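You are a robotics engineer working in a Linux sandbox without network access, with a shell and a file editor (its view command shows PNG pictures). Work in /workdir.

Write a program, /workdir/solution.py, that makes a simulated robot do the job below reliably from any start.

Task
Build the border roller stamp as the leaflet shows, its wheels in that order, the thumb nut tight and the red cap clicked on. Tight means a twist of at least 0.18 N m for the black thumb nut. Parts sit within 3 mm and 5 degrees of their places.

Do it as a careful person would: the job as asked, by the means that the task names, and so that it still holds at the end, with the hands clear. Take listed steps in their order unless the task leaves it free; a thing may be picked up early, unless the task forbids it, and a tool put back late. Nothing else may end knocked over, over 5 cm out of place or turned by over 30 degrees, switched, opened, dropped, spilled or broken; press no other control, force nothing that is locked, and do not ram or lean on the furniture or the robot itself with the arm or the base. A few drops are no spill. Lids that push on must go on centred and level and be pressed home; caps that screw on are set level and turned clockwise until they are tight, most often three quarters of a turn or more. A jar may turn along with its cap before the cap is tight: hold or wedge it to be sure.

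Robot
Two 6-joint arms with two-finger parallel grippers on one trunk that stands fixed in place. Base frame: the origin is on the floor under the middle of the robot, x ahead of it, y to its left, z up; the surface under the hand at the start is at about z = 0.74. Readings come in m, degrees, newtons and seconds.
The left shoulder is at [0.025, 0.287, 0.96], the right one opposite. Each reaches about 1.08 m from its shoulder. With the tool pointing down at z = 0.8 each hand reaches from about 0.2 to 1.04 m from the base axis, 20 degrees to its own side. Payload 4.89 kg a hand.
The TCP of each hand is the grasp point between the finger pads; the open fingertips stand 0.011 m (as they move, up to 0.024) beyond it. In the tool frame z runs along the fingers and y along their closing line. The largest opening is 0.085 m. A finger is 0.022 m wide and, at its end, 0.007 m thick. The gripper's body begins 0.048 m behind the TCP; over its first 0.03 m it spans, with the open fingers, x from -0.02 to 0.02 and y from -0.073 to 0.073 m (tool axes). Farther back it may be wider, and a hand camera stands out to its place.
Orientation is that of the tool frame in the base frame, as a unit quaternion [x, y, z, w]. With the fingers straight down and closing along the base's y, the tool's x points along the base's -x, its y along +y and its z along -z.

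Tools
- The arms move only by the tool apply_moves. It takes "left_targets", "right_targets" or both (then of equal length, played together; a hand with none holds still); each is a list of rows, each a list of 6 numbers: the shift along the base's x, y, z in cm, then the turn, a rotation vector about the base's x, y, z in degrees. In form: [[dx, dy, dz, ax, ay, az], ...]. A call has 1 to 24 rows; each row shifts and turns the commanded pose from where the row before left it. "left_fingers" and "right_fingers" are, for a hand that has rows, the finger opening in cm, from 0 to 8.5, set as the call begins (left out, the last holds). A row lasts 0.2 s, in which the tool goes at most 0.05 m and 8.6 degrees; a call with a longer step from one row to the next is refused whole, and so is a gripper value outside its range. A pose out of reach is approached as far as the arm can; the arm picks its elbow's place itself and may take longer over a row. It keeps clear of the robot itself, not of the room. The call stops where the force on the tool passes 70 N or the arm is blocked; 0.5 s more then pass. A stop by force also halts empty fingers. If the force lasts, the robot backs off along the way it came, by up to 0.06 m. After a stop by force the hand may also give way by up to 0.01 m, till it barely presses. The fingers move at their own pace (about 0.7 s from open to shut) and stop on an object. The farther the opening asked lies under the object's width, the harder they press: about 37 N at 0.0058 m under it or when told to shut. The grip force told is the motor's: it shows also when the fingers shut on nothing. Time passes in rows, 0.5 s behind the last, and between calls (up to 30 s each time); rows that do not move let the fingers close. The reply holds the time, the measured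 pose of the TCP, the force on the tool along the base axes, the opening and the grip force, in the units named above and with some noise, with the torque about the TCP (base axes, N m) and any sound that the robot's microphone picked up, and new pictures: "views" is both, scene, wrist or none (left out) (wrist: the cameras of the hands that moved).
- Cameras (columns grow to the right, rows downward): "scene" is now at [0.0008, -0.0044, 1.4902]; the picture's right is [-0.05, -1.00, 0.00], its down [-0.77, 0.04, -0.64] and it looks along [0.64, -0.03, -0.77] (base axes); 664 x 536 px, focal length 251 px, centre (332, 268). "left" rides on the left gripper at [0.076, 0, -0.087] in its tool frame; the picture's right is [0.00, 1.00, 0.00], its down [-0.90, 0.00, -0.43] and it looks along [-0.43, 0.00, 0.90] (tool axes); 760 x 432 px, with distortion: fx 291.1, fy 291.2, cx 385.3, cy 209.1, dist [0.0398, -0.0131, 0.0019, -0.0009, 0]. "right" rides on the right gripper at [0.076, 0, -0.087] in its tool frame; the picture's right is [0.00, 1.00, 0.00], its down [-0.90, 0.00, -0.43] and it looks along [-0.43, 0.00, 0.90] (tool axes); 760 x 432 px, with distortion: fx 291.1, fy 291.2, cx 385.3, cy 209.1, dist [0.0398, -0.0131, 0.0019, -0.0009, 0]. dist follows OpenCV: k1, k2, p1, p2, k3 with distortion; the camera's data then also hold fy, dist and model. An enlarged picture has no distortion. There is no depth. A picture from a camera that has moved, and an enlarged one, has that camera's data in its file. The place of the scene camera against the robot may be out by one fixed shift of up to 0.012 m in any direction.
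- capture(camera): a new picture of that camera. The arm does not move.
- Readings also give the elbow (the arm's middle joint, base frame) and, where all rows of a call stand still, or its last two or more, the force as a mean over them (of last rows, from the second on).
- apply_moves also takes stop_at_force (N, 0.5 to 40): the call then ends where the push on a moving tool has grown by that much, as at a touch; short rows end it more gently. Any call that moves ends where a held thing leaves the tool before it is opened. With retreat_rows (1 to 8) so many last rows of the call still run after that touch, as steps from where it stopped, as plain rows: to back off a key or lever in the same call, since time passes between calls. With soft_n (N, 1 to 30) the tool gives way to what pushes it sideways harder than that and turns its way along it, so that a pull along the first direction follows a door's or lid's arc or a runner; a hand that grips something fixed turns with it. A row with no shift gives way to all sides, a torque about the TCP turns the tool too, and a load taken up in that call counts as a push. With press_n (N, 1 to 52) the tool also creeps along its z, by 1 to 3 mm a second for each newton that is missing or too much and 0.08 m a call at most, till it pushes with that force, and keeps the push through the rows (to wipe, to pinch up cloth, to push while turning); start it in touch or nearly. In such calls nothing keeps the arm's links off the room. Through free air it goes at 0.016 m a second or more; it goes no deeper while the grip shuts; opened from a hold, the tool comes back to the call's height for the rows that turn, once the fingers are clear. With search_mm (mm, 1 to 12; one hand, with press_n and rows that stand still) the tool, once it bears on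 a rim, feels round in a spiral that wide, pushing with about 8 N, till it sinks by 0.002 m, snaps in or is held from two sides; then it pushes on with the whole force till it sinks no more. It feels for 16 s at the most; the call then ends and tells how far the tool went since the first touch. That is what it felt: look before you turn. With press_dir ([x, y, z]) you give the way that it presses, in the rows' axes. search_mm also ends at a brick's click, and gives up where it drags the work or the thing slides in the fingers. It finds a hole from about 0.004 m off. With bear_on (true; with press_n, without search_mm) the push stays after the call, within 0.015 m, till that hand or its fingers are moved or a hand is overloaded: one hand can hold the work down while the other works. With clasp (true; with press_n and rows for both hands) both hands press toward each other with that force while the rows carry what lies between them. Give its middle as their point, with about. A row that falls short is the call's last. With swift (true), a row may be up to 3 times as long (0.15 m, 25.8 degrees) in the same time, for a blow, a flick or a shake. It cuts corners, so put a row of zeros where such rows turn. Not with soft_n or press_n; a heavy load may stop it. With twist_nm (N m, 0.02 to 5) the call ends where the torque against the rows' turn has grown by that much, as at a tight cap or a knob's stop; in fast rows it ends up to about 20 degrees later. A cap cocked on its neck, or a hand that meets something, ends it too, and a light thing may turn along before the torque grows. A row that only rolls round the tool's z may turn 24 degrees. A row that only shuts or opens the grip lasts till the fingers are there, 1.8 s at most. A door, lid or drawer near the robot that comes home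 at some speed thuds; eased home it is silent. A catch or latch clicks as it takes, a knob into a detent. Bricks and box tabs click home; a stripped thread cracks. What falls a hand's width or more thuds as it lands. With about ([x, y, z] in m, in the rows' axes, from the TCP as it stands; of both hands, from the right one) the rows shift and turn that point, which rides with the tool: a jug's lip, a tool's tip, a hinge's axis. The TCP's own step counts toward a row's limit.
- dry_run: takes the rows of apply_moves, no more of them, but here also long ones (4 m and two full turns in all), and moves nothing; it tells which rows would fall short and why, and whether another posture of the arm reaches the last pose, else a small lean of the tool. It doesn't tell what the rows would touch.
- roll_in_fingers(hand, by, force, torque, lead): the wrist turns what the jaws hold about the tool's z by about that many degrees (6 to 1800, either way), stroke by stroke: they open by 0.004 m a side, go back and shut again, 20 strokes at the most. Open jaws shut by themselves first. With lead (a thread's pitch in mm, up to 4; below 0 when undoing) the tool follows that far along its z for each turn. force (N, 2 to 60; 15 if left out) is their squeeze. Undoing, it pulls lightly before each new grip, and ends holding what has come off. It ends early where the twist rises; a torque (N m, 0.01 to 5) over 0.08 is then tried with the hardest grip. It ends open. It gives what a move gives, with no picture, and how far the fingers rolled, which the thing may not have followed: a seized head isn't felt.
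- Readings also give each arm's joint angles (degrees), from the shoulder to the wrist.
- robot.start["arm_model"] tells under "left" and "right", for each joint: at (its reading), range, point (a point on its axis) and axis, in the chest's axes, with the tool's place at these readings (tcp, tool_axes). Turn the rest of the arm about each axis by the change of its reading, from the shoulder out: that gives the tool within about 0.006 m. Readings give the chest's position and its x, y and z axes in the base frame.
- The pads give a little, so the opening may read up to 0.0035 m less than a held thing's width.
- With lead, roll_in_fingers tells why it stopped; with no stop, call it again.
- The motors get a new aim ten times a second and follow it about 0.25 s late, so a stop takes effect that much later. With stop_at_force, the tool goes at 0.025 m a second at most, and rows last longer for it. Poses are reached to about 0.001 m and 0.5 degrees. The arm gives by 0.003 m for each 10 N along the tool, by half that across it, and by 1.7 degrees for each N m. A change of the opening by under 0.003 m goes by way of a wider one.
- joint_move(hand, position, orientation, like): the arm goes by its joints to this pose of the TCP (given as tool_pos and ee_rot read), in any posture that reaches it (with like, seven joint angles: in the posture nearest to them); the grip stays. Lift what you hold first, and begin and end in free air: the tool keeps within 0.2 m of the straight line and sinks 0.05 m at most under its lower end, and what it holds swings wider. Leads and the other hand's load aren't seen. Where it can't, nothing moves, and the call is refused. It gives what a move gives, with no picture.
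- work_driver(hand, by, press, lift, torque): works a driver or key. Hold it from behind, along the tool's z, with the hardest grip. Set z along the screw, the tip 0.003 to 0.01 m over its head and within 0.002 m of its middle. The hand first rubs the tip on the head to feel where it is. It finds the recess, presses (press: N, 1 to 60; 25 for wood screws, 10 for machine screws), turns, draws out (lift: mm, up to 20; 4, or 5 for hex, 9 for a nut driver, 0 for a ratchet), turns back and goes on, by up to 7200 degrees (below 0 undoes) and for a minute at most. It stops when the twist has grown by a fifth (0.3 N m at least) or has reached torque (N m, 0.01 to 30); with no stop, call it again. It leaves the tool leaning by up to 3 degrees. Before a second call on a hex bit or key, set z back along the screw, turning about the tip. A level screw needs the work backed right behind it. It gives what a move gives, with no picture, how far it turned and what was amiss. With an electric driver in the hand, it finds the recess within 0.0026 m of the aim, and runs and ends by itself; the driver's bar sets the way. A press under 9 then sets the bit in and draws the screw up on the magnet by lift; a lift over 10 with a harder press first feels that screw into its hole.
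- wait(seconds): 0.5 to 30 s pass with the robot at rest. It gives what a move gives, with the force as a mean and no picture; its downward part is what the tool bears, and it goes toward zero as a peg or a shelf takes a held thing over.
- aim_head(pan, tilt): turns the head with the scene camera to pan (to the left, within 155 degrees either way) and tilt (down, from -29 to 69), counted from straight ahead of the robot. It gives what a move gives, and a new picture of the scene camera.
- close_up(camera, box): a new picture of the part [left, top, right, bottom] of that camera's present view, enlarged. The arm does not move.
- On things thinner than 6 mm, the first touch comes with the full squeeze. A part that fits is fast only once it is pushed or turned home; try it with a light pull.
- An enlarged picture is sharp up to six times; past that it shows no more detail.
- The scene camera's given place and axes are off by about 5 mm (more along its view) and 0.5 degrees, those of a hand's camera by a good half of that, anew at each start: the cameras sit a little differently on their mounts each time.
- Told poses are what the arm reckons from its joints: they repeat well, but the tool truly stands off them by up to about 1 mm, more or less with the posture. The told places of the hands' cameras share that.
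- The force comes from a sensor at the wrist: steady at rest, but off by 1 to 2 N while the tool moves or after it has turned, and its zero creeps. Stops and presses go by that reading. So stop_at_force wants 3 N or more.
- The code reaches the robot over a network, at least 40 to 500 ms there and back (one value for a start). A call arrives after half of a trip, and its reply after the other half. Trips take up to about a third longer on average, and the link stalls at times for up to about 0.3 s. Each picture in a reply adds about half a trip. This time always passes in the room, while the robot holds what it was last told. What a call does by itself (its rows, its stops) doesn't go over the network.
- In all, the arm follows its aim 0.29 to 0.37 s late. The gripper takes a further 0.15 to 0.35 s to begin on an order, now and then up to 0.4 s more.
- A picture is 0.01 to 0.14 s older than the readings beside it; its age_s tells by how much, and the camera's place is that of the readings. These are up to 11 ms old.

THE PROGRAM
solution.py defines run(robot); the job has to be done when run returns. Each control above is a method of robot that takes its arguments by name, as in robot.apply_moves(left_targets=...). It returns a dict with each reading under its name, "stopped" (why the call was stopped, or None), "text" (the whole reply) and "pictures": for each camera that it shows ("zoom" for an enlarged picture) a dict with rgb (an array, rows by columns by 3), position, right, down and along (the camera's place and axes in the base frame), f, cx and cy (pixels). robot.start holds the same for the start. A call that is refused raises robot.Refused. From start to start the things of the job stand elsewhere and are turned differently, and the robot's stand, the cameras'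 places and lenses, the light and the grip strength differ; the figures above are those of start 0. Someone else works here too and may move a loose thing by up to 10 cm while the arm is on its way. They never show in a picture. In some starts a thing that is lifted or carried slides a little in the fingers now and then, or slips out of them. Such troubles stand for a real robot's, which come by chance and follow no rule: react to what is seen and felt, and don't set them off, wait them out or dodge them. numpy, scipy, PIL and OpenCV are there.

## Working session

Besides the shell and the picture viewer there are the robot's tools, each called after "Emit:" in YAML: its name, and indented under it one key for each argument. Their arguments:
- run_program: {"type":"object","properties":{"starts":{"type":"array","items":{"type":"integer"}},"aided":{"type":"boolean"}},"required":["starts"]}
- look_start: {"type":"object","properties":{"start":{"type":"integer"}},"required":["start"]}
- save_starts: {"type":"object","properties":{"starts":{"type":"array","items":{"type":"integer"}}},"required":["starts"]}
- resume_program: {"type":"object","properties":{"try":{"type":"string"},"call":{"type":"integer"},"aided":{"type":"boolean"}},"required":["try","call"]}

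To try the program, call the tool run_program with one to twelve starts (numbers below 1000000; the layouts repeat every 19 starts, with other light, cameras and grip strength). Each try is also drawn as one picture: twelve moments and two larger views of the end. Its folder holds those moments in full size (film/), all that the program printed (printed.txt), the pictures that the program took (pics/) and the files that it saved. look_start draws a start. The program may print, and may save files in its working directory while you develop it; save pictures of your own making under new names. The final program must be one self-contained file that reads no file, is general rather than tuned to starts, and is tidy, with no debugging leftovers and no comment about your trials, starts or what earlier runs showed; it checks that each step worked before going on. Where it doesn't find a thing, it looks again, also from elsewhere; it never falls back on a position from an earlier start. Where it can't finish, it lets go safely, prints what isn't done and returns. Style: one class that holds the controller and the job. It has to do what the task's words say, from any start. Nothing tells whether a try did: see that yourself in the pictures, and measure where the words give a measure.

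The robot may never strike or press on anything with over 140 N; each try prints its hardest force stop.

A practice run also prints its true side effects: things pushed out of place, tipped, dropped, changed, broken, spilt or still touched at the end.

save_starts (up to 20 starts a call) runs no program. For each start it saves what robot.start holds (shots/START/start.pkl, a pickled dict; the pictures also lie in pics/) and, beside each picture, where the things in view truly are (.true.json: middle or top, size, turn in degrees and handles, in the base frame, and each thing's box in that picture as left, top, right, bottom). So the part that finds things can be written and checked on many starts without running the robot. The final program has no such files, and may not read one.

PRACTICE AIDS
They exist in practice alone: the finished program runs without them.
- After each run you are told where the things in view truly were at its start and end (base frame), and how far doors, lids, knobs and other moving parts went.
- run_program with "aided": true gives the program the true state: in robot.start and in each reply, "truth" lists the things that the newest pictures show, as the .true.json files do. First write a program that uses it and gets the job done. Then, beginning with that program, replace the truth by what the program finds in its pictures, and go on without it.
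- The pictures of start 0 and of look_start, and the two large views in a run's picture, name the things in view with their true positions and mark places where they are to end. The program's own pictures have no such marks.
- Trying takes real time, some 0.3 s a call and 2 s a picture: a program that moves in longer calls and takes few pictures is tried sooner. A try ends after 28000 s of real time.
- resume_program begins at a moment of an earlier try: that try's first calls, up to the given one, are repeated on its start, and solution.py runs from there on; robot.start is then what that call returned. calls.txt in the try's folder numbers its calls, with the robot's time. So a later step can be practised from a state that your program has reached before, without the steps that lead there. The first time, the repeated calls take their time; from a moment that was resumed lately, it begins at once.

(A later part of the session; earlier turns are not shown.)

```bash
cd /workdir; ls; ls runs | tail -20; cat /tmp/s0.txt | tail -50
```

```text
dev
mk.sh
pics
runs
shots
show_truth.py
solution.py
src
start0
014_start26
014_start8
015_start10
015_start11
015_start12
015_start13
015_start14
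015_start15
015_start16
015_start17
015_start18
015_start9
016_start10
016_start12
016_start15
016_start16
016_start17
016_start26
016_start40
016_start43
131 362s ok | fra↓0°0, nut↓90°7, nut↓10°1, cap↓90°13, cap↓20°4 
132 126s ok | rol↓0°-0 
133 36s ok | fra↓0°0, spa↓0°10 
134 282s ok | fra↓0°-0 
135 92s ok | rol↓0°0 
136 41s ok | nut↓20°2 
137 66s ok |  
138 32s ok |  
139 64s ok | fra↓0°0, nut↓90°7, nut↓10°1 
140 48s ok | spa↓0°0 
141 74s ok | rol↓0°0, nut↓90°7, nut↓10°1, nut↓0°-0 
142 29s ok |  
143 30s ok | fra↓0°0 
144 33s ok | fra↓0°0 
145 35s ok | nut↓90°7, nut↓10°1 
146 27s ok | fra↓0°-0, spa↓0°7 
147 22s ok |  
148 40s ok | fra↓0°0, nut↓10°1 
149 35s ok | nut↓90°7, nut↓10°1 
150 166s ok | fra↓0°0, rol↓90°-0, rol↓0°-0 
151 59s ok | fra↓0°-0 
152 60s ok | fra↓0°-0, rol↓0°0 
153 54s ok | fra↓0°-0, rol↓90°0, rol↓0°0, cap↓90°13, cap↓20°4 
154 37s ok | cap↓20°4 
155 52s ok | nut↓90°7, nut↓10°1, cap↓0°0 
156 38s ok | fra↓0°-0 
157 37s ok | nut↓90°7, nut↓10°1 
158 41s ok | fra↓0°-0, rol↓0°0 
159 73s ok | fra↓0°0, nut↓0°0 
160 53s ok | fra↓0°0, spa↓0°0, nut↓10°1 
161 40s ok | fra↓0°0, cap↓90°13, cap↓20°4, cap↓0°-0 
162 51s ok | fra↓0°0, nut↓0°-0 
163 54s ok | fra↓0°0, rol↓0°-0 
164 58s ok | fra↓0°0, rol↓0°0 
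```

```bash
cd /workdir; cat src/f_job.py
```

```text
# ---------------------------------------------------------------------------------- the job

class StampBuilder:
    """Moves the arms, keeps track of the things on the table and builds the stamp.

    One hand works at a time while the other is parked, except that both are needed for the nut.
    A step that goes wrong raises RuntimeError, and is then tried again from a fresh look.
    """

    def __init__(self, robot):
        self.robot = robot
        self.readings = dict(robot.start)
        self.arms = {hand: arm_of(robot.start, hand) for hand in HANDS}
        self.lenses = {camera: view_of(picture) for camera, picture in robot.start["pictures"].items()}
        self.mounts = {hand: inverse(self.tool(hand)) @ self.lenses[hand].told for hand in HANDS}
        self.corrections = {camera: np.eye(4) for camera in self.lenses}
        self.hand = "right"
        self.board = self.leaflet = None
        self.frame = self.new_thing("frame", "wood")
        self.loose, self.mounted = [], []
        self.held = self.grip = None
        self.snapped = self.tight = False
        self.failures = 0
        self.unreached = {hand: [] for hand in HANDS}

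    @staticmethod
    def new_thing(kind, colour, level=0):
        name = f"{colour} {kind}" if colour in HUES else kind
        return SimpleNamespace(name=name, kind=kind, colour=colour, shape=shape_of(kind), pose=None,
                               width=GRIPS[kind][0], seat=SEATS.get(kind, 0) + level * WHEEL_PITCH * UP,
                               is_tall=kind in ("frame", "roller"), ruled_out=[], on_frame=False)

    # ------------------------------------------------------------------ what is where

    def tool(self, hand):
        return pose_of(self.readings[f"{hand}_tool_pos"],
                       Rotation.from_quat(self.readings[f"{hand}_ee_rot"]).as_matrix())

    def gap(self, hand):
        return self.readings[f"{hand}_finger_gap"]

    def lying(self, but=None):
        """The things on the table whose places are known."""
        return [thing for thing in [self.frame] + self.loose if thing is not but and thing.pose is not None]

    def forget(self, but=None):
        for thing in self.lying(but):
            thing.pose = None

    def covers(self, but=None):
        """The posed solids of all that may hide a thing from a camera."""
        return [(self.leaflet, SOLIDS["leaflet"])] + posed(self.lying(but))

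    def fixtures(self):
        return ([(self.board, SOLIDS[kind]) for kind in ("table", "walls", "board")]
                + [(self.leaflet, SOLIDS["round the leaflet"])])

    def obstacles(self, but=None):
        return [] if self.leaflet is None else self.fixtures() + posed(self.lying(but))

    def off_board(self, points):
        """How far outside the board's outline some points are."""
        return outline_distance(SOLIDS["board"][0], carry(inverse(self.board), points)[..., :2])

    def spot_under(self, point):
        return np.r_[point[:2], TABLE_Z if self.off_board(np.r_[point[:2], 0]) > 0 else BOARD_Z]

    def swept_points(self, hand, tool, *gaps):
        """Points of a gripper and of what it holds."""
        points = gripper_points(tool, *gaps)
        if self.held and hand == self.hand:
            return np.vstack([points, carry(tool @ inverse(self.grip), self.held.shape.points)])
        return points

    def free_posture(self, hand, tool):
        """The arm's posture for a pose, if it is in reach and keeps the arm off the room."""
        shunned = any(np.linalg.norm((tool - pose)[:3, 3]) < 0.1 and spin_between(tool, pose) < 12
                      for pose in self.unreached[hand])
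        found = reaching(self.arms[hand], tool, 152) if tilt_of(tool) > 124 and not shunned else None
        if found is None or found.links[:, 2].min() < TABLE_Z + 0.1:
            return None
        if self.board is not None and clearance(found.links, [(self.board, SOLIDS["walls"])]) < 0.06:
            return None
        return found

    def can_lower_to(self, hand, tool):
        lift = min(0.13, BOARD_Z + 0.21 - tool[2, 3])
        return all(self.free_posture(hand, shifted(tool, z * UP)) for z in (0, lift))

    def crowding(self, hand, tool, points, obstacles):
        """A penalty for how near the points come to obstacles; infinite if the pose can't be taken."""
        room = clearance(points, obstacles)
        if room < 2 * MM or clearance(points + 0.13 * UP, obstacles) < 0.014:
            return np.inf
        return 2 * max(0.0, 7 - room / MM) if self.can_lower_to(hand, tool) else np.inf

    # ------------------------------------------------------------------ moving

    def command(self, hand, rows, gap=None, **options):
        """Plays rows with one hand; gives the reason if they were cut short."""
        rows = np.round(rows, 3).tolist()
        if gap is not None:
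            options[f"{hand}_fingers"] = round(float(np.clip(100 * gap, 0, 8.5)), 2)
        for first in range(0, len(rows), 24):
            reply = self.robot.apply_moves(**{f"{hand}_targets": rows[first:first + 24]}, **options)
            self.readings.update(reply)
            for sound in re.findall("snap|click|pop", str(reply.get("heard"))):
                self.snapped = sound != "pop"
            if self.held and ("left the tool" in str(reply["stopped"]) or not self.grips(self.held)):
                lost = self.held
                self.let_go(self.hand, lost.width)
                raise RuntimeError(f"the {lost.name} slipped out of the fingers")
            if reply["stopped"]:
                return reply["stopped"]
        return None

    def grips(self, thing, hand=None):
        hand = hand or self.hand
        return abs(self.gap(hand) - thing.width) < 4.5 * MM and self.readings[f"{hand}_grip_force"] > 5

    def move(self, hand, path, gap=None, tolerance=2.5 * MM, stride=0.049):
        """Goes through poses in free air, and corrects what the arm falls short of the last."""
        for _ in range(3):
            stopped = self.command(hand, rows_along([self.tool(hand), *path], stride) + STILL, gap)
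            if stopped and (len(path) > 1 or "left the tool" not in stopped):
                raise RuntimeError(f"the {hand} arm was {stopped}")
            path, tool = path[-1:], self.tool(hand)
            miss = np.hypot(np.linalg.norm((tool - path[0])[:3, 3]), 0.6 * MM * spin_between(tool, path[0]))
            if miss < tolerance:
                return
        if miss > 3 * MM:
            self.unreached[hand] += path
            raise RuntimeError(f"the {hand} arm does not get to its place")

    def leg(self, hand, start, goal, gaps, other_tool):
        """Poses that lead up, across and down to a goal, clear of all things and the other arm."""
        arm = self.arms[hand]
        ends = [reaching(arm, start), self.free_posture(hand, goal)]
        other = reaching(self.arms[OTHER[hand]], other_tool)
        if not all(ends):
            return None
        angles = np.linspace(ends[0].angles, ends[1].angles, 9)
        turning = sum(spin_between(posture(arm, a).tool, posture(arm, b).tool)
                      for a, b in zip(angles, angles[1:]))
        count = int(max(np.linalg.norm((goal - start)[:2, 3]) / 0.046, turning / 7.8)) + 2
        across = [pose_of(place, posture(arm, a).tool[:3, :3]) for place, a in zip(
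            np.linspace(start[:3, 3], goal[:3, 3], count), np.linspace(angles[0], angles[-1], count))]
        clouds = [self.swept_points(hand, pose, *gaps) - 0.011 * UP for pose in across]
        obstacles = self.obstacles() + [(other_tool, SOLIDS["round a hand"])]
        for floor in BOARD_Z + np.arange(0.028 if self.held is self.frame else 0.108, 0.3, 0.02):
            lifts = [max(0.0, floor - cloud[:, 2].min()) * UP for cloud in clouds]
            if all(clearance(cloud + lift, obstacles) > 0.012 for cloud, lift in zip(clouds, lifts)):
                path = list(map(shifted, across, lifts))
                postures = [self.free_posture(hand, pose) for pose in path[::-3]]
                if all(found and (not other or cdist(found.links, other.links).min() > 0.16)
                       for found in postures):
                    rising = path[:1] if lifts[0].any() else []
                    return rising + path + ([path[-1], goal] if lifts[-1].any() else [])
        return None

    def route(self, hand, start, goal, gaps, other_tool):
        """Poses that lead to a goal: directly, or else by way of places where the arm has more room."""
        def roomy(pose):
            lift = BOARD_Z + 0.13 - self.swept_points(hand, pose, *gaps)[:, 2].min()
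            return shifted(pose, (np.clip(pose[0, 3], 0.52, 0.7) - pose[0, 3], 0, max(lift, 0.0)))

        for stops in ([], [roomy(start), roomy(goal)], [roomy(start), self.parked(hand), roomy(goal)]):
            legs = [self.leg(hand, a, b, gaps, other_tool) for a, b in zip([start] + stops, stops + [goal])]
            if all(legs):
                return sum(legs, [])
        return None

    def gets_to(self, hand, goal, gap):
        """Whether a hand has a way to a goal when both hands are parked."""
        return bool(self.route(hand, self.parked(hand), goal, [gap], self.parked(OTHER[hand])))

    def way_to(self, hand, goal, gap=None):
        gaps = [self.gap(hand)] + ([] if gap is None else [gap])
        return self.route(hand, self.tool(hand), goal, gaps, self.tool(OTHER[hand]))

    def travel(self, hand, goal, gap=None, tolerance=2.5 * MM):
        path = self.way_to(hand, goal, gap)
        if path is None:
            raise RuntimeError(f"the {hand} arm has no clear way")
        self.move(hand, path, gap, tolerance, stride=0.025 if self.held is self.frame else 0.049)

    def lower(self, hand, z, stride=5 * MM, force=6):
        """Goes straight down to a height unless it touches something; gives how far it is short of it."""
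        tool = self.tool(hand)
        rows = rows_along([tool, shifted(tool, (z - tool[2, 3]) * UP)], stride)
        self.command(hand, rows, stop_at_force=force)
        return self.tool(hand)[2, 3] - z

    def rise(self, hand):
        """Goes straight up till the gripper and what it holds are above everything on the table."""
        tool = self.tool(hand)
        lift = BOARD_Z + 0.12 - self.swept_points(hand, tool, self.gap(hand))[:, 2].min()
        if lift > 3 * MM:
            self.move(hand, [shifted(tool, lift * UP)], stride=0.02)

    def let_go(self, hand, gap):
        if hand == self.hand:
            self.held = None
        self.command(hand, STILL * 2, gap)

    @staticmethod
    def parked(hand):
        return pose_of((0.33, 0.33 * SIDE[hand], 1.1), FINGERS_DOWN)

    def park(self, hand):
        if np.linalg.norm((self.tool(hand) - self.parked(hand))[:3, 3]) > 0.01:
            self.travel(hand, self.parked(hand), tolerance=0.01)

    def change_to(self, hand):
        self.park(OTHER[hand])
        self.hand = hand

    # ------------------------------------------------------------------ looking

    def picture(self, camera, points=None, margin=0.0):
        """A new view from a camera, enlarged round some points if any are given."""
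        if points is None:
            return view_of(self.robot.capture(camera=camera)["pictures"][camera], self.corrections[camera])
        lens = self.lenses[camera]
        if camera in HANDS:
            lens.pose = self.tool(camera) @ self.mounts[camera] @ self.corrections[camera]
        size, pixels = np.array(lens.rgb.shape[1::-1]), project(lens, points)
        span = np.ptp(pixels, axis=0) + 2 * margin / pixel_size(lens, points.mean(0))
        half = size / 2 * np.clip((span / size).max(), 1 / 6, 0.95)
        middle = np.clip((pixels.min(0) + pixels.max(0)) / 2, half, size - half)
        box = np.r_[middle - half, middle + half].astype(int)
        reply = self.robot.close_up(camera=camera, box=box.tolist())
        return view_of(reply["pictures"]["zoom"], self.corrections[camera])

    def aimed_at(self, thing, view, camera):
        """A copy of a view in which the fingers and all other known things count as covers."""
        eye = view.pose[:3, 3]
        covers = [(shifted(pose, 0.012 * (eye - pose[:3, 3])), solids) for pose, solids in self.covers(thing)]
        if camera in HANDS:
            tool = view.told @ inverse(self.mounts[camera])
            covers.append((tool, gripper(round(self.gap(camera) / MM)).solids))
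            if self.held:
                covers.append((tool @ inverse(self.grip), self.held.shape.solids))
        return SimpleNamespace(**{**vars(view), "covers": covers})

    def look_at(self, thing, margin=0.012):
        points = carry(thing.pose, thing.shape.points)
        return self.aimed_at(thing, self.picture(self.hand, points, margin), self.hand)

    def note_pose(self, thing, pose, doubt=4.5 * MM):
        """Keeps a measured pose, set flat on the surface below it if it is nearly so."""
        if tilt_of(pose) < np.clip(np.degrees(2.5 * MM / max(thing.shape.size)), 1.2, 7):
            pose = levelled(pose, thing.shape.middle)
        points = carry(inverse(self.board) @ pose, thing.shape.points)
        outside = [outline_distance(solid, points[:, :2]) for solid in SOLIDS["board"]]
        levels = [solid[6] for solid, distances in zip(SOLIDS["board"], outside) if distances.min() < 3 * MM]
        levels += [0.0] if outside[0].max() > -3 * MM else []
        drop = min(np.array(levels) - points[:, 2].min(), key=abs)
        thing.pose = shifted(pose, drop * UP) if drop > -doubt else pose

    def search_near(self, thing, views, point, radius):
        """The best pose and support of a thing near a point, on the ground or on the frame's handle."""
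        spots, frame, handle = [self.spot_under(point)], self.frame.pose, SOLIDS["frame"][0]
        if thing is not self.frame and frame is not None:
            if outline_distance(handle, carry(inverse(frame), spots[0])[:2]) < radius:
                spots.append(np.r_[point[:2], frame[2, 3] + handle[6]])
        return max((search(thing, views, spot, radius) for spot in spots), key=lambda found: found[1])

    def refresh(self, thing, views):
        """Measures a thing anew near its known place; tells whether it was found there."""
        pose, support = fit(thing.shape, thing.pose, views, (5, 5, 5, 5, 5, 4), 3 * MM)
        if support < 0.78 and support * plausibility(thing, pose, views[0]) < 0.65:
            pose, support = self.search_near(thing, views, middle_of(thing), 0.02)
        if support > 0.55:
            self.note_pose(thing, pose)
        return support > 0.55

    def table_area(self):
        low, high = self.board[:2, 3] + np.array([(-0.385, -0.58), (0.37, 0.58)])
        return np.maximum(low, (0.26, -1.0)), high

    def scan(self, view, camera, low, high):
        """Looks through an area of a view for all things whose places aren't known, large ones first."""
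        spots = {}
        for thing in sorted([self.frame] + self.loose, key=lambda thing: -max(thing.shape.size)):
< truncated lines 288-643 >
                     for x in (-0.07, 0.04)]
            return all(self.crowding(hand, tool, gripper_points(tool, 0.065), self.fixtures()) == 0
                       and self.gets_to(hand, shifted(tool, 0.135 * UP), 0.085) for tool in tools)

        return (all(can_work(hand, 0) or can_work(hand, 180) for hand in HANDS)
                and any(self.plan_hold(frame, hand) is not None for hand in HANDS))

    def prepare_frame(self):
        """Measures the frame, and moves it if it is tilted, overhangs or is hard to reach."""
        for _ in range(3):
            self.choose_hand(self.frame)
            self.locate(self.frame)
            if self.suits_work(self.frame.pose):
                return
            self.pick(self.frame)
            self.set_down()
        raise RuntimeError("the frame finds no good place")

    # ------------------------------------------------------------------ fitting the parts

    def measure_frame(self, covers=()):
        """Measures the frame's axles from close by; gives the view of them."""
        frame = self.frame
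        points = carry(frame.pose, frame.shape.points[frame.shape.points[:, 0] < NECK[0]])
        view = self.aimed_at(frame, self.picture(self.hand, points, 0.006), self.hand)
        view.covers += covers
        slack = (0.4, 0.4, 4, 5, 5, 2)
        pose, support = fit(frame.shape, frame.pose, [view], slack, 4 * MM)
        if support < 0.6:
            found, share = self.search_near(frame, [view], middle_of(frame), 0.02)
            if share > support:
                if np.linalg.norm((carry(found, SEATS["cap"]) - carry(pose, SEATS["cap"]))[:2]) > 3 * MM:
                    pose = fit(frame.shape, found, [view], slack)[0]
                support = share
        if support < 0.5 or tilt_of(pose) > 2:
            frame.pose = None
            raise RuntimeError("the frame has moved")
        self.note_pose(frame, levelled(pose, SEATS["bridge"]))
        return view

    def plan_fit(self, part):
        """The held part's pose on the frame at which the fingers can open: as low as the hand gets."""
        hand, obstacles, now = self.hand, self.obstacles(), self.tool(self.hand)
        lifts = [0, 1, 2, 3] + list(range(4, round(88 - part.seat[2] / MM), 4))
        options = []
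        for yaw, lift in itertools.product(range(0, 360, 15 if part.shape.is_round else 180), lifts):
            place = pose_of(part.seat + lift * MM * UP, turn(UP, yaw))
            tool = self.frame.pose @ place @ self.grip
            askew = abs((yaw + 90) % 180 - 90)
            options.append((lift + 0.1 * askew + 0.02 * spin_between(now, tool), place, tool))

        def penalty(_, tool):
            if not self.free_posture(hand, shifted(self.lookout(tool), 0.015 * UP)):
                return np.inf
            return self.crowding(hand, tool, gripper_points(tool, part.width, part.width + 0.01), obstacles)

        straight = tilt_of(self.grip) > (172 if part.kind in ("nut", "cap") else 160)
        plan = cheapest(options, penalty) if straight else None
        if plan is None:
            raise RuntimeError(f"the {part.name} must be gripped anew")
        return plan[0]

    def lookout(self, tool):
        """A pose above and behind a pose at the frame, from which the camera sees the axles."""
        lowest = self.swept_points(self.hand, tool, self.gap(self.hand))[:, 2].min()
        lift = self.frame.pose[2, 3] + 0.124 - lowest
        return shifted(tool, lift * UP - 0.032 * unit(tool[:3, 0] * (1, 1, 0)))

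    def slide_on(self, part):
        """Lines the held part up over its axle and lowers it, feeling for the way where it catches."""
        hand, place = self.hand, self.plan_fit(part)
        self.travel(hand, self.lookout(self.frame.pose @ place @ self.grip))
        expected = self.grip
        self.measure_grip()
        if spin_between(expected, self.grip) > 3 or np.linalg.norm((expected - self.grip)[:3, 3]) > 3 * MM:
            place = self.plan_fit(part)
            self.travel(hand, self.lookout(self.frame.pose @ place @ self.grip))
        self.measure_frame()
        goal = self.frame.pose @ place @ self.grip
        tip, past = ENTRIES[part.kind] - place[2, 3]
        over = shifted(goal, (self.tool(hand)[2, 3] - goal[2, 3]) * UP)
        part.on_frame = True
        self.move(hand, [over, over, shifted(goal, (tip + 4 * MM) * UP)], tolerance=0.7 * MM, stride=0.02)
        for searches in itertools.count():
            if self.lower(hand, goal[2, 3] + past, 1.5 * MM, 4) < 2.2 * MM:
                break
            if searches == 2:
                raise RuntimeError(f"the {part.name} does not go on")
            self.command(hand, STILL * 3, press_n=6, search_mm=3, press_dir=[0, 0, -1])
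        if part.kind != "nut":
            self.lower(hand, goal[2, 3] + MM, force=4)

    def height_over_seat(self, part, expected):
        """How far above its seat a part sits; looks from more sides if that is more than expected."""
        hand, wanted = self.hand, self.side_to_look_from()
        self.rise(hand)
        above = self.frame.pose @ pose_of(part.seat)
        tools = [self.lookout(above @ pose_of(rotation=turn(UP, yaw) @ FINGERS_DOWN))
                 for yaw in range(0, 360, 90)]
        height = None
        for tool in sorted(tools, key=lambda tool: spin_between(wanted, tool))[:3]:
            path = self.way_to(hand, tool)
            if path is None:
                continue
            self.move(hand, path)
            view = self.measure_frame([(self.frame.pose @ pose_of(part.seat), part.shape.solids)])
            view.covers[-1] = (self.frame.pose, self.frame.shape.solids)
            best = 0.5
            for z in np.arange(0, 0.11 - part.seat[2], 4 * MM):
                guess = self.frame.pose @ pose_of(part.seat + z * UP)
                pose, support = fit(part.shape, guess, [view], (2, 2, 1, 0.3, 0.3, 3), 1.5 * MM)
                support *= min(1.0, colour_share(part, pose, view) / 0.5)
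                if support > best:
                    best, height = support + 0.05, z + (pose - guess)[2, 3]
            if height is not None and height < expected:
                break
        if height is None:
            part.on_frame = False
            raise RuntimeError(f"the {part.name} is not on its axle")
        return height

    def press_down(self, part, height, force):
        """Pushes a part along its axle with the fingertips."""
        hand, gap = self.hand, 0.002 if part.kind == "cap" else 0.014
        top = part.seat + (height + part.shape.size[2] + fingertip(gap)) * UP
        tools = [self.frame.pose @ pose_of(top, turn(UP, yaw) @ FINGERS_DOWN) for yaw in (0, 180)]
        tool = min(tools, key=lambda tool: spin_between(self.tool(hand), tool))
        self.travel(hand, shifted(tool, max(0.135 - top[2], 6 * MM) * UP), gap, tolerance=MM)
        self.lower(hand, max(tool[2, 3] - height, self.frame.pose[2, 3] + 0.064), 2 * MM, 8)
        self.press(force)

    def press(self, force):
        """Bears down with a force for a moment, and eases off again."""
        self.command(self.hand, STILL * 8, press_n=force)
        self.command(self.hand, STILL * 6, press_n=3)

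    # ------------------------------------------------------------------ the nut

    def round_nut(self, nut, lift=0.0):
        """The working hand's pose, upright and turned as it is, with the fingertips beside the nut."""
        rotation = self.tool(self.hand)[:3, :3]
        place = nut.seat + (5.5 * MM + fingertip(nut.width) + lift) * UP
        return pose_of(carry(self.frame.pose, place), swing(rotation[:, 2], -UP) @ rotation)

    def take_nut(self, nut, angle, gap):
        """Opens the hand, turns it back far enough for a clockwise stroke, and shuts it on the nut."""
        hand = self.hand
        self.let_go(hand, nut.width + 0.01)
        back = max(0.0, angle + 10 - self.readings[f"{hand} joints allow a turn about the tool's z of"][0])
        count = int(back / 23) + 1
        self.command(hand, [(0, 0, 0, 0, 0, back / count)] * count)
        self.move(hand, [self.round_nut(nut)], tolerance=MM)
        self.command(hand, STILL * 2, gap)
        if abs(self.gap(hand) - nut.width) > 4.5 * MM:
            raise RuntimeError("the nut is not between the fingers")

    def resists(self, nut, angle):
        """Turns the nut slowly with the hardest grip; if it resists as a tight one does, a little more."""
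        self.take_nut(nut, angle + 24, 0.0)
        stopped = self.command(self.hand, screw_rows(angle, 3), twist_nm=min(TIGHT_NM, self.slip_twist()))
        if stopped:
            self.command(self.hand, screw_rows(20, 2) + screw_rows(2, 1))
        return bool(stopped)

    def slip_twist(self):
        return SLIP_NM_PER_N * max(15.0, self.readings[f"{self.hand}_grip_force"])

    def run_nut_down(self, nut, height):
        """Spins the nut down with a light grip, and tries whether it is tight once it may be.

        A weak hand ends with fast strokes: fingers that slip fast twist harder than slow ones.
        """
        for stroke in range(1, 11):
            self.take_nut(nut, 320, nut.width - 4 * MM)
            self.command(self.hand, [(0, 0, -0.12, 0, 0, 0)] + screw_rows(320, 20))
            may_be_down = stroke * THREAD_PITCH > min(height, 6.5 * MM)
            if may_be_down and self.resists(nut, 72) and self.resists(nut, 30):
                break
        else:
            raise RuntimeError("the nut does not get tight")
        for _ in range(3 if self.slip_twist() < 1.4 * TIGHT_NM else 0):
            self.take_nut(nut, 290, 0.0)
            self.command(self.hand, [(0, 0, 0, 0, 0, -angle) for angle in [24] * 11 + [12, 6, 2]])
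        self.tight = True

    def tighten(self, nut):
        """Turns the nut with one hand while the other holds the handle."""
        plans = [(hand, self.plan_hold(self.frame.pose, hand)) for hand in (self.hand, OTHER[self.hand])]
        turner, hold = next((plan for plan in plans if plan[1] is not None), plans[0])
        if hold is None:
            self.prepare_frame()
            raise RuntimeError("the handle could not be held")
        holder, gap = OTHER[turner], self.frame.width + 0.014
        self.change_to(turner)
        height = self.height_over_seat(nut, 0.009)
        self.move(turner, [self.round_nut(nut, 0.026)], nut.width + 0.012, MM)
        if self.lower(turner, self.round_nut(nut)[2, 3]) > 3 * MM:
            raise RuntimeError("the fingers do not get round the nut")
        try:
            self.travel(holder, shifted(hold, 0.03 * UP), gap, tolerance=1.5 * MM)
            self.lower(holder, hold[2, 3])
            self.command(turner, STILL * 2, 0.0)
            self.command(holder, STILL * 2, 0.0)
            if not self.grips(self.frame, holder):
                raise RuntimeError("the fingers missed the handle")
            self.run_nut_down(nut, height)
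        finally:
            self.let_go(turner, nut.width + 0.012)
            self.let_go(holder, gap)
            self.park(holder)

    # ------------------------------------------------------------------ the steps

    def install(self, part):
        """Puts one part in its place on the frame, and checks that it sits there."""
        if not part.on_frame:
            self.snapped = False
            self.pick(part)
            self.slide_on(part)
            if part.kind == "cap":
                self.press(18)
            self.let_go(self.hand, part.width + 0.01)
        if part.kind == "nut" and not self.tight:
            self.tighten(part)
        height = self.height_over_seat(part, HOME)
        if height > HOME and part.kind == "nut":
            self.tight = False
        elif height > HOME or (part.kind == "cap" and not self.snapped):
            self.press_down(part, height, 28 if part.kind == "cap" else 8)
            height = self.height_over_seat(part, HOME)
        if height > HOME or (part.kind == "cap" and not self.snapped and self.failures < 2):
            raise RuntimeError(f"the {part.name} is not home")
        self.mounted.append(self.loose.pop(0))
        self.frame.shape = shape_of("frame", self.mounted)

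    def recover(self, thing):
        """Gets back to empty hands, with a thing and everything tall known to be in sight."""
        if self.held:
            self.held.on_frame = False
        self.rise(self.hand)
        frame_lost = self.frame.pose is None and self.held is not self.frame
        needed = [other for other in [self.frame] + self.loose
                  if not other.on_frame and (other is thing or other.is_tall)]
        if self.held:
            if any(other.pose is None and other is not self.held for other in needed):
                self.survey()
            self.set_down()
        for other in needed:
            if other.pose is None:
                self.seek(other)
        if thing is not self.frame and (frame_lost or self.failures == 4):
            self.prepare_frame()

    def keep_trying(self, step, thing):
        self.unreached = {hand: [] for hand in HANDS}
        for self.failures in itertools.count():
            try:
                if self.failures or any(other.pose is None for other in [self.frame] + self.loose):
                    self.recover(thing)
                return step()
            except (RuntimeError, self.robot.Refused) as trouble:
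                if self.failures == 9 or self.readings["time_s"] > PATIENCE_S:
                    raise
                print(f"Trying again: {trouble}.")

    def prepare(self):
        for hand in HANDS:
            self.park(hand)
        self.read_leaflet()
        self.survey()
        calibrations = [functools.partial(self.calibrate, hand) for hand in HANDS]
        for step in calibrations + [self.align_head, self.prepare_frame]:
            self.keep_trying(step, self.frame)

    def withdraw(self):
        """Sets down what is still held, and takes both hands away from the table."""
        steps = [lambda: self.rise(self.hand), lambda: self.held and self.set_down()]
        for step in steps + [functools.partial(self.park, hand) for hand in (OTHER[self.hand], self.hand)]:
            try:
                step()
            except (RuntimeError, self.robot.Refused) as trouble:
                print(f"While withdrawing: {trouble}.")

    def run(self):
        try:
            self.prepare()
            for part in list(self.loose):
                self.keep_trying(functools.partial(self.install, part), part)
            print("The stamp is built and the thumb nut is tight.",
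                  "The cap clicked on." if self.snapped else "The cap is pressed on, but no click was heard.")
        except (RuntimeError, self.robot.Refused) as trouble:
            missing = ", ".join(part.name for part in self.loose) or "everything"
            print(f"Stopped, as {trouble}. Not fitted: {missing}.")
        self.withdraw()


def run(robot):
    StampBuilder(robot).run()
```

```bash
cd /workdir; sed -n 280,470p src/f_job.py
```

```text
    def table_area(self):
        low, high = self.board[:2, 3] + np.array([(-0.385, -0.58), (0.37, 0.58)])
        return np.maximum(low, (0.26, -1.0)), high

    def scan(self, view, camera, low, high):
        """Looks through an area of a view for all things whose places aren't known, large ones first."""
        spots = {}
        for thing in sorted([self.frame] + self.loose, key=lambda thing: -max(thing.shape.size)):
            if thing.pose is not None or thing is self.held or thing.on_frame:
                continue
            aimed = self.aimed_at(thing, view, camera)
            if thing.name not in spots:
                spots[thing.name] = list(itertools.islice(likely_spots(thing, aimed, low, high), 10))
            best = None, 0.55
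            for xy in list(spots[thing.name]):
                pose, support = self.search_near(thing, [aimed], xy, 0.012)
                doubts = sum(np.linalg.norm(xy - place[:2]) < 0.02 for place in thing.ruled_out)
                doubts += support > 0 and thing.colour == "grey" and tilt_of(pose) > 20
                if support - 0.12 * doubts > best[1] and (low < xy).all() and (xy < high).all():
                    best = pose, support - 0.12 * doubts
                if best[1] > 0.78:
                    spots[thing.name] = [other for other in spots[thing.name] if other is not xy]
                    break
            if best[0] is not None:
                self.note_pose(thing, best[0], doubt=0.015)

    def overview(self):
        """A sharp view from above on the whole table, put together from the head camera's pictures."""
        self.park(self.hand)
        low, high = self.table_area()
        size = (high - low) / (2, 3)
        corners = np.array(list(itertools.product((0, 1), repeat=2)))
        tiles = [self.picture("scene", with_z(low + (tile + corners) * size, BOARD_Z), 0.02)
                 for tile in itertools.product(range(2), range(3))]
        return top_view(tiles, low, high + (0.1, 0.0))

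    def survey(self):
        """Looks for the missing things with the head camera."""
        self.scan(self.overview(), "scene", *self.table_area())

    def seek(self, thing):
        """Finds a missing thing with the head camera, or else with the hands' cameras from above."""
        self.survey()
        for y, x in itertools.product((0.12, 0.33, -0.12, -0.33), (0.08, -0.2)):
            if thing.pose is not None:
                return
            spot = carry(self.board, (x, y, 0))
            hand = "left" if spot[1] > 0 else "right"
            self.change_to(hand)
            path = self.way_to(hand, pose_of(spot + (-0.06, 0, 0.26), FINGERS_DOWN), 0.085)
            if path:
                self.move(hand, path, 0.085)
                low, high = np.clip([spot[:2] - 0.2, spot[:2] + 0.2], *self.table_area())
                self.scan(self.picture(hand), hand, low, high)
        if thing.pose is None:
            raise RuntimeError(f"the {thing.name} is nowhere to be seen")

    def read_leaflet(self):
        """Finds the board and the leaflet, and lists the parts in the leaflet's order."""
        for head in (None, (0, 50), (0, 40)):
            if head:
                self.robot.aim_head(pan=head[0], tilt=head[1])
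            self.lenses["scene"] = self.picture("scene")
            board = find_board(self.lenses["scene"])
            if board is None:
                continue
            stand = list(itertools.product((0.17, 0.36), (-0.32, 0.32), (0.0, 0.28)))
            view = self.picture("scene", carry(board, stand))
            leaflet = find_leaflet(view, board)
            order = None if leaflet is None else read_wheel_order(view, leaflet)
            if order:
                break
        else:
            raise RuntimeError("the leaflet could not be read")
        self.board, self.leaflet = board, leaflet
        for level, colour in enumerate(order):
            self.loose += [self.new_thing("wheel", colour, level), self.new_thing("spacer", "grey", level)]
        self.loose[-1:] = itertools.starmap(self.new_thing, (
            ("roller", "black"), ("bridge", "grey"), ("nut", "black"), ("cap", "red")))

    def calibrate(self, hand):
        """Finds how a hand's camera truly sits, by looking at one wheel from several sides."""
        self.change_to(hand)
        handy = HANDY + (0, 0.12 * SIDE[hand], 0)
        wheels = [thing for thing in self.lying() if thing.kind == "wheel"]
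        for wheel in sorted(wheels, key=lambda wheel: np.linalg.norm(middle_of(wheel) - handy)):
            told, sightings, place = [], [], middle_of(wheel)
            for yaw, pitch, *sight in CALIBRATION_VIEWS:
                rotation = turn(UP, yaw * SIDE[hand]) @ turn((0, 1, 0), pitch) @ FINGERS_DOWN
                position = place - rotation @ carry(self.mounts[hand], sight)
                position[2] = max(position[2], BOARD_Z + 0.14)
                path = self.way_to(hand, pose_of(position, rotation))
                if path is None:
                    continue
                self.move(hand, path)
                radius = 0.018 if told else 0.04
                view = self.picture(hand, place[None], radius + 0.022)
                pose, support = search(wheel, [view], self.spot_under(place), radius)
                if support > 0.68:
                    pose = fit(wheel.shape, pose, [view], (20, 20, 1, 9, 9, 9))[0]
                    told.append(view.told)
                    sightings.append(carry(inverse(view.told) @ pose, wheel.shape.size[2] * UP))
                    place = place if len(told) > 1 else carry(pose, wheel.shape.middle)
            if len(told) >= 5:
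                correction, miss = camera_correction(told, sightings)
                if miss < 0.9 * MM:
                    self.corrections[hand] = correction
                    return
        raise RuntimeError(f"the {hand} camera could not be calibrated")

    def align_head(self):
        """Finds how the head camera truly sits, by measuring the board with it and with a hand's."""
        above = carry(self.board, (-0.1, 0.05 * SIDE[self.hand], 0.28))
        self.travel(self.hand, pose_of(above, FINGERS_DOWN))
        shape, head = shape_of("board"), self.lenses["scene"].told
        board, support = fit(shape, self.board, [self.picture(self.hand)],
                             (0.01, 0.01, 2, 20, 20, 0.01), 25 * MM)
        seen, share = fit(shape, self.board, [self.overview()], (0.6, 0.6, 3, 15, 15, 12), 20 * MM)
        if min(support, share) > 0.5:
            self.corrections["scene"] = inverse(head) @ board @ inverse(seen) @ head
            self.board, self.leaflet = board, board @ inverse(self.board) @ self.leaflet
            self.forget()
            self.survey()

    def side_to_look_from(self):
        """The working hand's orientation, turned on after each failure so as to give another view."""
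        return pose_of(rotation=turn(UP, 55 * self.failures) @ self.tool(self.hand)[:3, :3])

    def hover_over(self, thing):
        """Takes the working hand to where its camera has a free view of a thing, from above if it can."""
        hand, points, place = self.hand, carry(thing.pose, thing.shape.points), middle_of(thing)
        height = max(BOARD_Z + 0.145, points[:, 2].max() + 0.08) - place[2]
        outwards = np.cross(place - self.arms[hand].points[0], UP)
        covers = [(inverse(pose), solids) for pose, solids in self.covers(but=thing)]
        wanted = self.side_to_look_from()

        def cost(tool):
            eye = carry(tool, self.mounts[hand][:3, 3])
            unseen = sum(hidden(carry(local, points), carry(local, eye), solids, 5 * MM).mean()
                         for local, solids in covers)
            return 900 * unseen + 20 * (180 - tilt_of(tool)) + spin_between(wanted, tool)

        rotations = [turn(outwards, lean) @ turn(UP, yaw) @ FINGERS_DOWN
                     for lean in (0, 18, -18, 35) for yaw in range(0, 360, 15)]
        tools = [pose_of(place + axes[:, 2] * height / axes[2, 2], axes) for axes in rotations]
        for tool in sorted(tools, key=cost):
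            clear = clearance(gripper_points(tool, 0.085), self.obstacles()) > 0.012
            path = clear and self.free_posture(hand, tool) and self.way_to(hand, tool, thing.width + 0.014)
            if path:
                return self.move(hand, path, thing.width + 0.014)
        raise RuntimeError(f"the {hand} hand does not get over the {thing.name}")

    def locate(self, thing):
        """Measures a thing and its surroundings from above; gives the view of it."""
        self.hover_over(thing)
        view = self.look_at(thing, 0.02)
        pose, support = self.search_near(thing, [view], middle_of(thing), 0.02)
        if support < 0.6:
            thing.ruled_out.append(middle_of(thing))
            thing.pose = None
            raise RuntimeError(f"the {thing.name} is not where it was seen")
        self.note_pose(thing, pose)
        wide = self.picture(self.hand)
        self.board = fit(shape_of("board"), self.board, [self.aimed_at(None, wide, self.hand)],
                         (0.01, 0.01, 0.3, 2, 2, 0.01), 4 * MM)[0]
        for other in self.lying(but=thing):
            points, aimed = carry(other.pose, other.shape.points), self.aimed_at(other, wide, self.hand)
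            near = np.linalg.norm(points - middle_of(thing), axis=1).min() < (0.2 if other.is_tall else 0.07)
            missing = near and covered(aimed, points).mean() < 0.2 and not self.refresh(other, [aimed])
            if missing and other.is_tall:
                other.pose = None
                raise RuntimeError(f"the {other.name} is not where it was seen")
        return view

    # ------------------------------------------------------------------ picking and setting down

    def plan_grasp(self, hand, thing):
        """The best pose in which a hand can take a thing, its width there and the opening; or None."""
        pose, depth, options = thing.pose, GRIPS[thing.kind][3], []
        if thing.shape.is_round:
            side = unit(np.cross(UP, pose[:3, 2])) if 1 < tilt_of(pose) < 179 else self.board[:3, 1]
            side = unit(side - pose[:3, 2] * (side @ pose[:3, 2]))
            pose = pose_of(pose[:3, 3], np.c_[np.cross(side, pose[:3, 2]), side, pose[:3, 2]])
        yaws = range(0, 360, {"frame": 180, "bridge": 90}.get(thing.kind, 15))
        for yaw, pitch in itertools.product(yaws, range(-135, 136, 15)):
            tool, width = pose @ grip_pose(thing.kind, yaw, pitch), grip_width(thing.kind, yaw)
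            lean, roll = 180 - tilt_of(tool), abs(90 - angle_between(tool[:3, 1], UP))
            if lean > 55 or roll > 22 or not self.can_lower_to(hand, tool):
                continue
            cost = (1.2 * abs(pitch) + 40 * (abs(pitch) > 50) + 0.01 * lean ** 2 + 0.3 * roll
                    + 0.02 * spin_between(self.tool(hand), tool) + 400 * width)
```

```bash
cd /workdir; sed -n 470,650p src/f_job.py
```

```text
                    + 0.02 * spin_between(self.tool(hand), tool) + 400 * width)
            for aside, shy, play in itertools.product((0, -4, 4, -7, 7), (0, 0.3, 0.6, 0.9), (14, 8)):
                options.append((cost + abs(aside) + 6 * shy + 12 * shy ** 2 + (14 - play) / 6,
                                tool @ pose_of((aside * MM, 0, -shy * depth)), width, width + play * MM))
        others, everything = self.obstacles(but=thing), self.obstacles()

        def penalty(tool, width, gap):
            if clearance(gripper_points(tool, width), others) < MM:
                return np.inf
            return self.crowding(hand, tool, gripper_points(tool, gap), everything)

        return cheapest(options, penalty)

    def choose_hand(self, thing):
        """Changes to the hand nearer to a thing, unless it can't take it or has failed twice."""
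        place = middle_of(thing)

        def distance(hand):
            away = np.linalg.norm((place - self.arms[hand].points[0])[:2])
            return away + (hand == self.hand) * (1.0 if self.failures in (2, 5) else -0.15)

        def can_take(hand):
            plan = self.plan_grasp(hand, thing)
            return plan and self.gets_to(hand, plan[0], plan[2])

        hands = sorted(HANDS, key=distance)
        self.change_to(next(filter(can_take, hands), min(HANDS, key=lambda hand: -SIDE[hand] * place[1])))

    def make_room(self, thing):
        """Moves away the nearest of the things that may keep the fingers from a thing."""
        def distance(other):
            apart = cdist(carry(thing.pose, thing.shape.points), carry(other.pose, other.shape.points)).min()
            return apart / (3 if other.is_tall else 1)

        for other in sorted(self.lying(but=thing), key=distance):
            if distance(other) < 0.03 and any(self.plan_grasp(hand, other) for hand in HANDS):
                self.pick(other)
                return self.set_down()

    def pick(self, thing):
        self.choose_hand(thing)
        hand, views = self.hand, [self.locate(thing)]
        for _ in range(3):
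            plan = self.plan_grasp(hand, thing)
            if plan is None:
                self.make_room(thing)
                thing.pose = None if self.failures > 1 else thing.pose
                raise RuntimeError(f"the fingers do not get at the {thing.name}")
            (tool, thing.width, gap), before = plan, thing.pose
            self.travel(hand, shifted(tool, 0.04 * UP), gap)
            views = [self.look_at(thing), views[-1]]
            if not self.refresh(thing, views) or fit(thing.shape, thing.pose, views[:1], (3,) * 6)[1] < 0.45:
                thing.pose = None
                raise RuntimeError(f"the {thing.name} has moved")
            shift = middle_of(thing) - carry(before, thing.shape.middle)
            if np.linalg.norm(shift) < 2 * MM and angle_between(before[:3, 2], thing.pose[:3, 2]) < 5:
                break
        tool = shifted(tool, shift)
        rows = rows_along([self.tool(hand), shifted(tool, 0.03 * UP), tool], 5 * MM)
        if self.command(hand, rows, stop_at_force=6):
            if self.tool(hand)[2, 3] > tool[2, 3] + 4 * MM:
                self.forget(but=self.frame)
                raise RuntimeError(f"something is in the way of the fingers at the {thing.name}")
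            self.command(hand, [(0, 0, 0.15 + 100 * (fingertip(thing.width) - fingertip(gap)), 0, 0, 0)])
        self.command(hand, STILL * 2, 0.0)
        if not self.grips(thing):
            self.let_go(hand, gap)
            raise RuntimeError(f"the fingers missed the {thing.name}")
        self.held, in_hand, thing.pose = thing, inverse(self.tool(hand)) @ thing.pose, None
        self.grip = inverse(between_fingers(thing, in_hand))

    def measure_grip(self):
        """Sees how the held part really sits between the fingers."""
        hand, shape, expected = self.hand, self.held.shape, inverse(self.grip)
        view = self.picture(hand, carry(self.tool(hand) @ expected, shape.points), 0.008)
        view.pose = self.mounts[hand] @ self.corrections[hand]
        view.covers = [(np.eye(4), gripper(round(self.gap(hand) / MM)).solids)]
        pose, support = fit(shape, expected, [view], (0.1, 0.1, 0.3, 3, 1, 0.7))
        pivot = carry(expected, (0, 0, GRIPS[shape.kind][2]))
        for pitch, x, z in itertools.product((0, -12, 12), (0, -5, 5), (0, -4, 4)):
            guess = shifted(turned_about(expected, pivot, turn((0, 1, 0), pitch)), (x * MM, 0, z * MM))
            slid, share = fit(shape, guess, [view], (2, 8, 0.5, 4, 1, 3))
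            share -= 0.005 * spin_between(expected, slid)
            if share > support + 0.04:
                pose, support = slid, share
        if support < 0.45:
            raise RuntimeError(f"the {self.held.name} does not show between the fingers")
        self.grip = inverse(pose)

    def is_free_place(self, thing, pose, room):
        """Whether a thing would lie flat there, with that much room all round it."""
        points = carry(pose, thing.shape.points)
        outside = self.off_board(points)
        if outside.min() < 0.015 and outside.max() > -0.005:
            return False
        others = posed(self.lying(but=thing)) + [(self.board, SOLIDS["board"][1:])]
        tall = posed(other for other in self.lying(but=thing) if other.is_tall)
        return all(clearance(with_z(points[:, :2], z + 2 * MM), obstacles) > least
                   for z in (TABLE_Z, BOARD_Z) for obstacles, least in ((others, room), (tall, 2 * room)))

    def release_pose(self, pose):
        """The tool's pose with the held thing in a resting pose, raised if it would hit the ground."""
        tool, ground = pose @ self.grip, carry(pose, self.held.shape.points)[:, 2].min()
        lowest = gripper_points(tool, self.held.width)[:, 2].min()
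        return shifted(tool, max(0.0, ground + 1.2 * MM - lowest) * UP)

    def resting_penalty(self, pose):
        """How awkward it is to leave the held thing in a pose and to go on from there."""
        hand, thing, obstacles = self.hand, self.held, self.obstacles()
        if not self.is_free_place(thing, pose, 0.03 if thing is self.frame else 0.045):
            return np.inf
        tools = [self.release_pose(pose)]
        if thing.shape.is_round:
            axis, place = pose[:3, 2], carry(pose, GRIPS[thing.kind][2] * UP)
            x, z = unit(np.array([UP - axis, -UP - axis])) if tilt_of(pose) > 45 else FINGERS_DOWN[::2]
            tools.append(pose_of(place - 0.035 * z, np.c_[x, np.cross(z, x), z]))
        penalty = sum(self.crowding(hand, tool, gripper_points(tool, thing.width + 0.012), obstacles)
                      for tool in tools)
        return np.inf if penalty < np.inf and thing is self.frame and not self.suits_work(pose) else penalty

    def set_down(self):
        """Puts the held thing on a free place nearby: upright, if the grip allows it, else on its side."""
        hand, thing, now = self.hand, self.held, self.tool(self.hand)
        here = carry(now @ inverse(self.grip), thing.shape.middle) if self.failures < 3 else HANDY
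        low, high = self.table_area()
        grid = level_grid(np.maximum(low + (0.1, 0.2), (0.42, -1.0)), high - (0.27, 0.2), 0.025, 0.0)
        spots = [self.spot_under(spot) for spot in grid.reshape(-1, 3)]
        tilts = [0] + [90, -90] * thing.shape.is_round + [10, -10, 20, -20] * (thing.kind in ("nut", "cap"))
        options = []
        for yaw, tilt in itertools.product(range(0, 360, 15), tilts):
            pose = resting_pose(thing.shape, turn(UP, yaw) @ turn((0, 1, 0), tilt), np.zeros(3))
            tool = pose @ self.grip
            if tilt_of(tool) > 125:
                fall = (self.release_pose(pose) - tool)[2, 3]
                cost = abs(tilt) + 5 * fall / MM + 0.1 * spin_between(now, tool)
                options += [(cost + 100 * np.linalg.norm((spot - here)[:2]), shifted(pose, spot))
                            for spot in spots]
        plan = cheapest(options, self.resting_penalty)
        if plan is None:
            raise RuntimeError(f"there is no place for the {thing.name}")
        tool = self.release_pose(*plan)
        self.travel(hand, shifted(tool, 0.025 * UP))
        if self.lower(hand, tool[2, 3], 2.5 * MM) > 8 * MM:
            self.forget(but=self.frame)
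            raise RuntimeError(f"something lies where the {thing.name} was to go")
        self.let_go(hand, thing.width + 0.012)
        thing.pose = plan[0]

    # ------------------------------------------------------------------ the frame's place

    def plan_hold(self, frame, turner):
        """The pose in which the other hand holds the handle while one turns the nut, or None."""
        holder = OTHER[turner]
        turning = pose_of(carry(frame, SEATS["nut"] + 0.03 * UP), FINGERS_DOWN)
        gap = self.frame.width + 0.014
        lasting = self.fixtures() + posed(thing for thing in self.lying() if thing.kind == "cap")
        for lean, side, x in itertools.product((30, 45, 20), (1, -1), (0.065, 0.045)):
            tool = frame @ pose_of((x, 0, 4 * MM)) @ grip_pose("frame", 90 - 90 * side, side * lean)
            if (self.crowding(holder, tool, gripper_points(tool, gap, self.frame.width), lasting) < np.inf
                    and self.route(holder, self.parked(holder), tool, [gap], turning)):
                return tool
        return None

    def suits_work(self, frame):
        """Whether the frame would stand firmly in that pose, where both hands can work on it."""
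        xy, normals = outline(SOLIDS["frame"][1], 5 * MM)
        outside = self.off_board(carry(frame, with_z(xy - 4 * MM * normals, 0.0))) > 0
        if tilt_of(frame) > 0.1 or frame[2, 3] > BOARD_Z + MM or outside.any() != outside.all():
            return False
        if any(np.linalg.norm((frame - self.parked(hand))[:2, 3]) < 0.25 for hand in HANDS):
            return False

        def can_work(hand, yaw):
            tools = [frame @ pose_of((0.02, 0, 0.09), turn(UP, yaw) @ FINGERS_DOWN) @ pose_of((x, 0, 0))
                     for x in (-0.07, 0.04)]
            return all(self.crowding(hand, tool, gripper_points(tool, 0.065), self.fixtures()) == 0
                       and self.gets_to(hand, shifted(tool, 0.135 * UP), 0.085) for tool in tools)

        return (all(can_work(hand, 0) or can_work(hand, 180) for hand in HANDS)
                and any(self.plan_hold(frame, hand) is not None for hand in HANDS))
```

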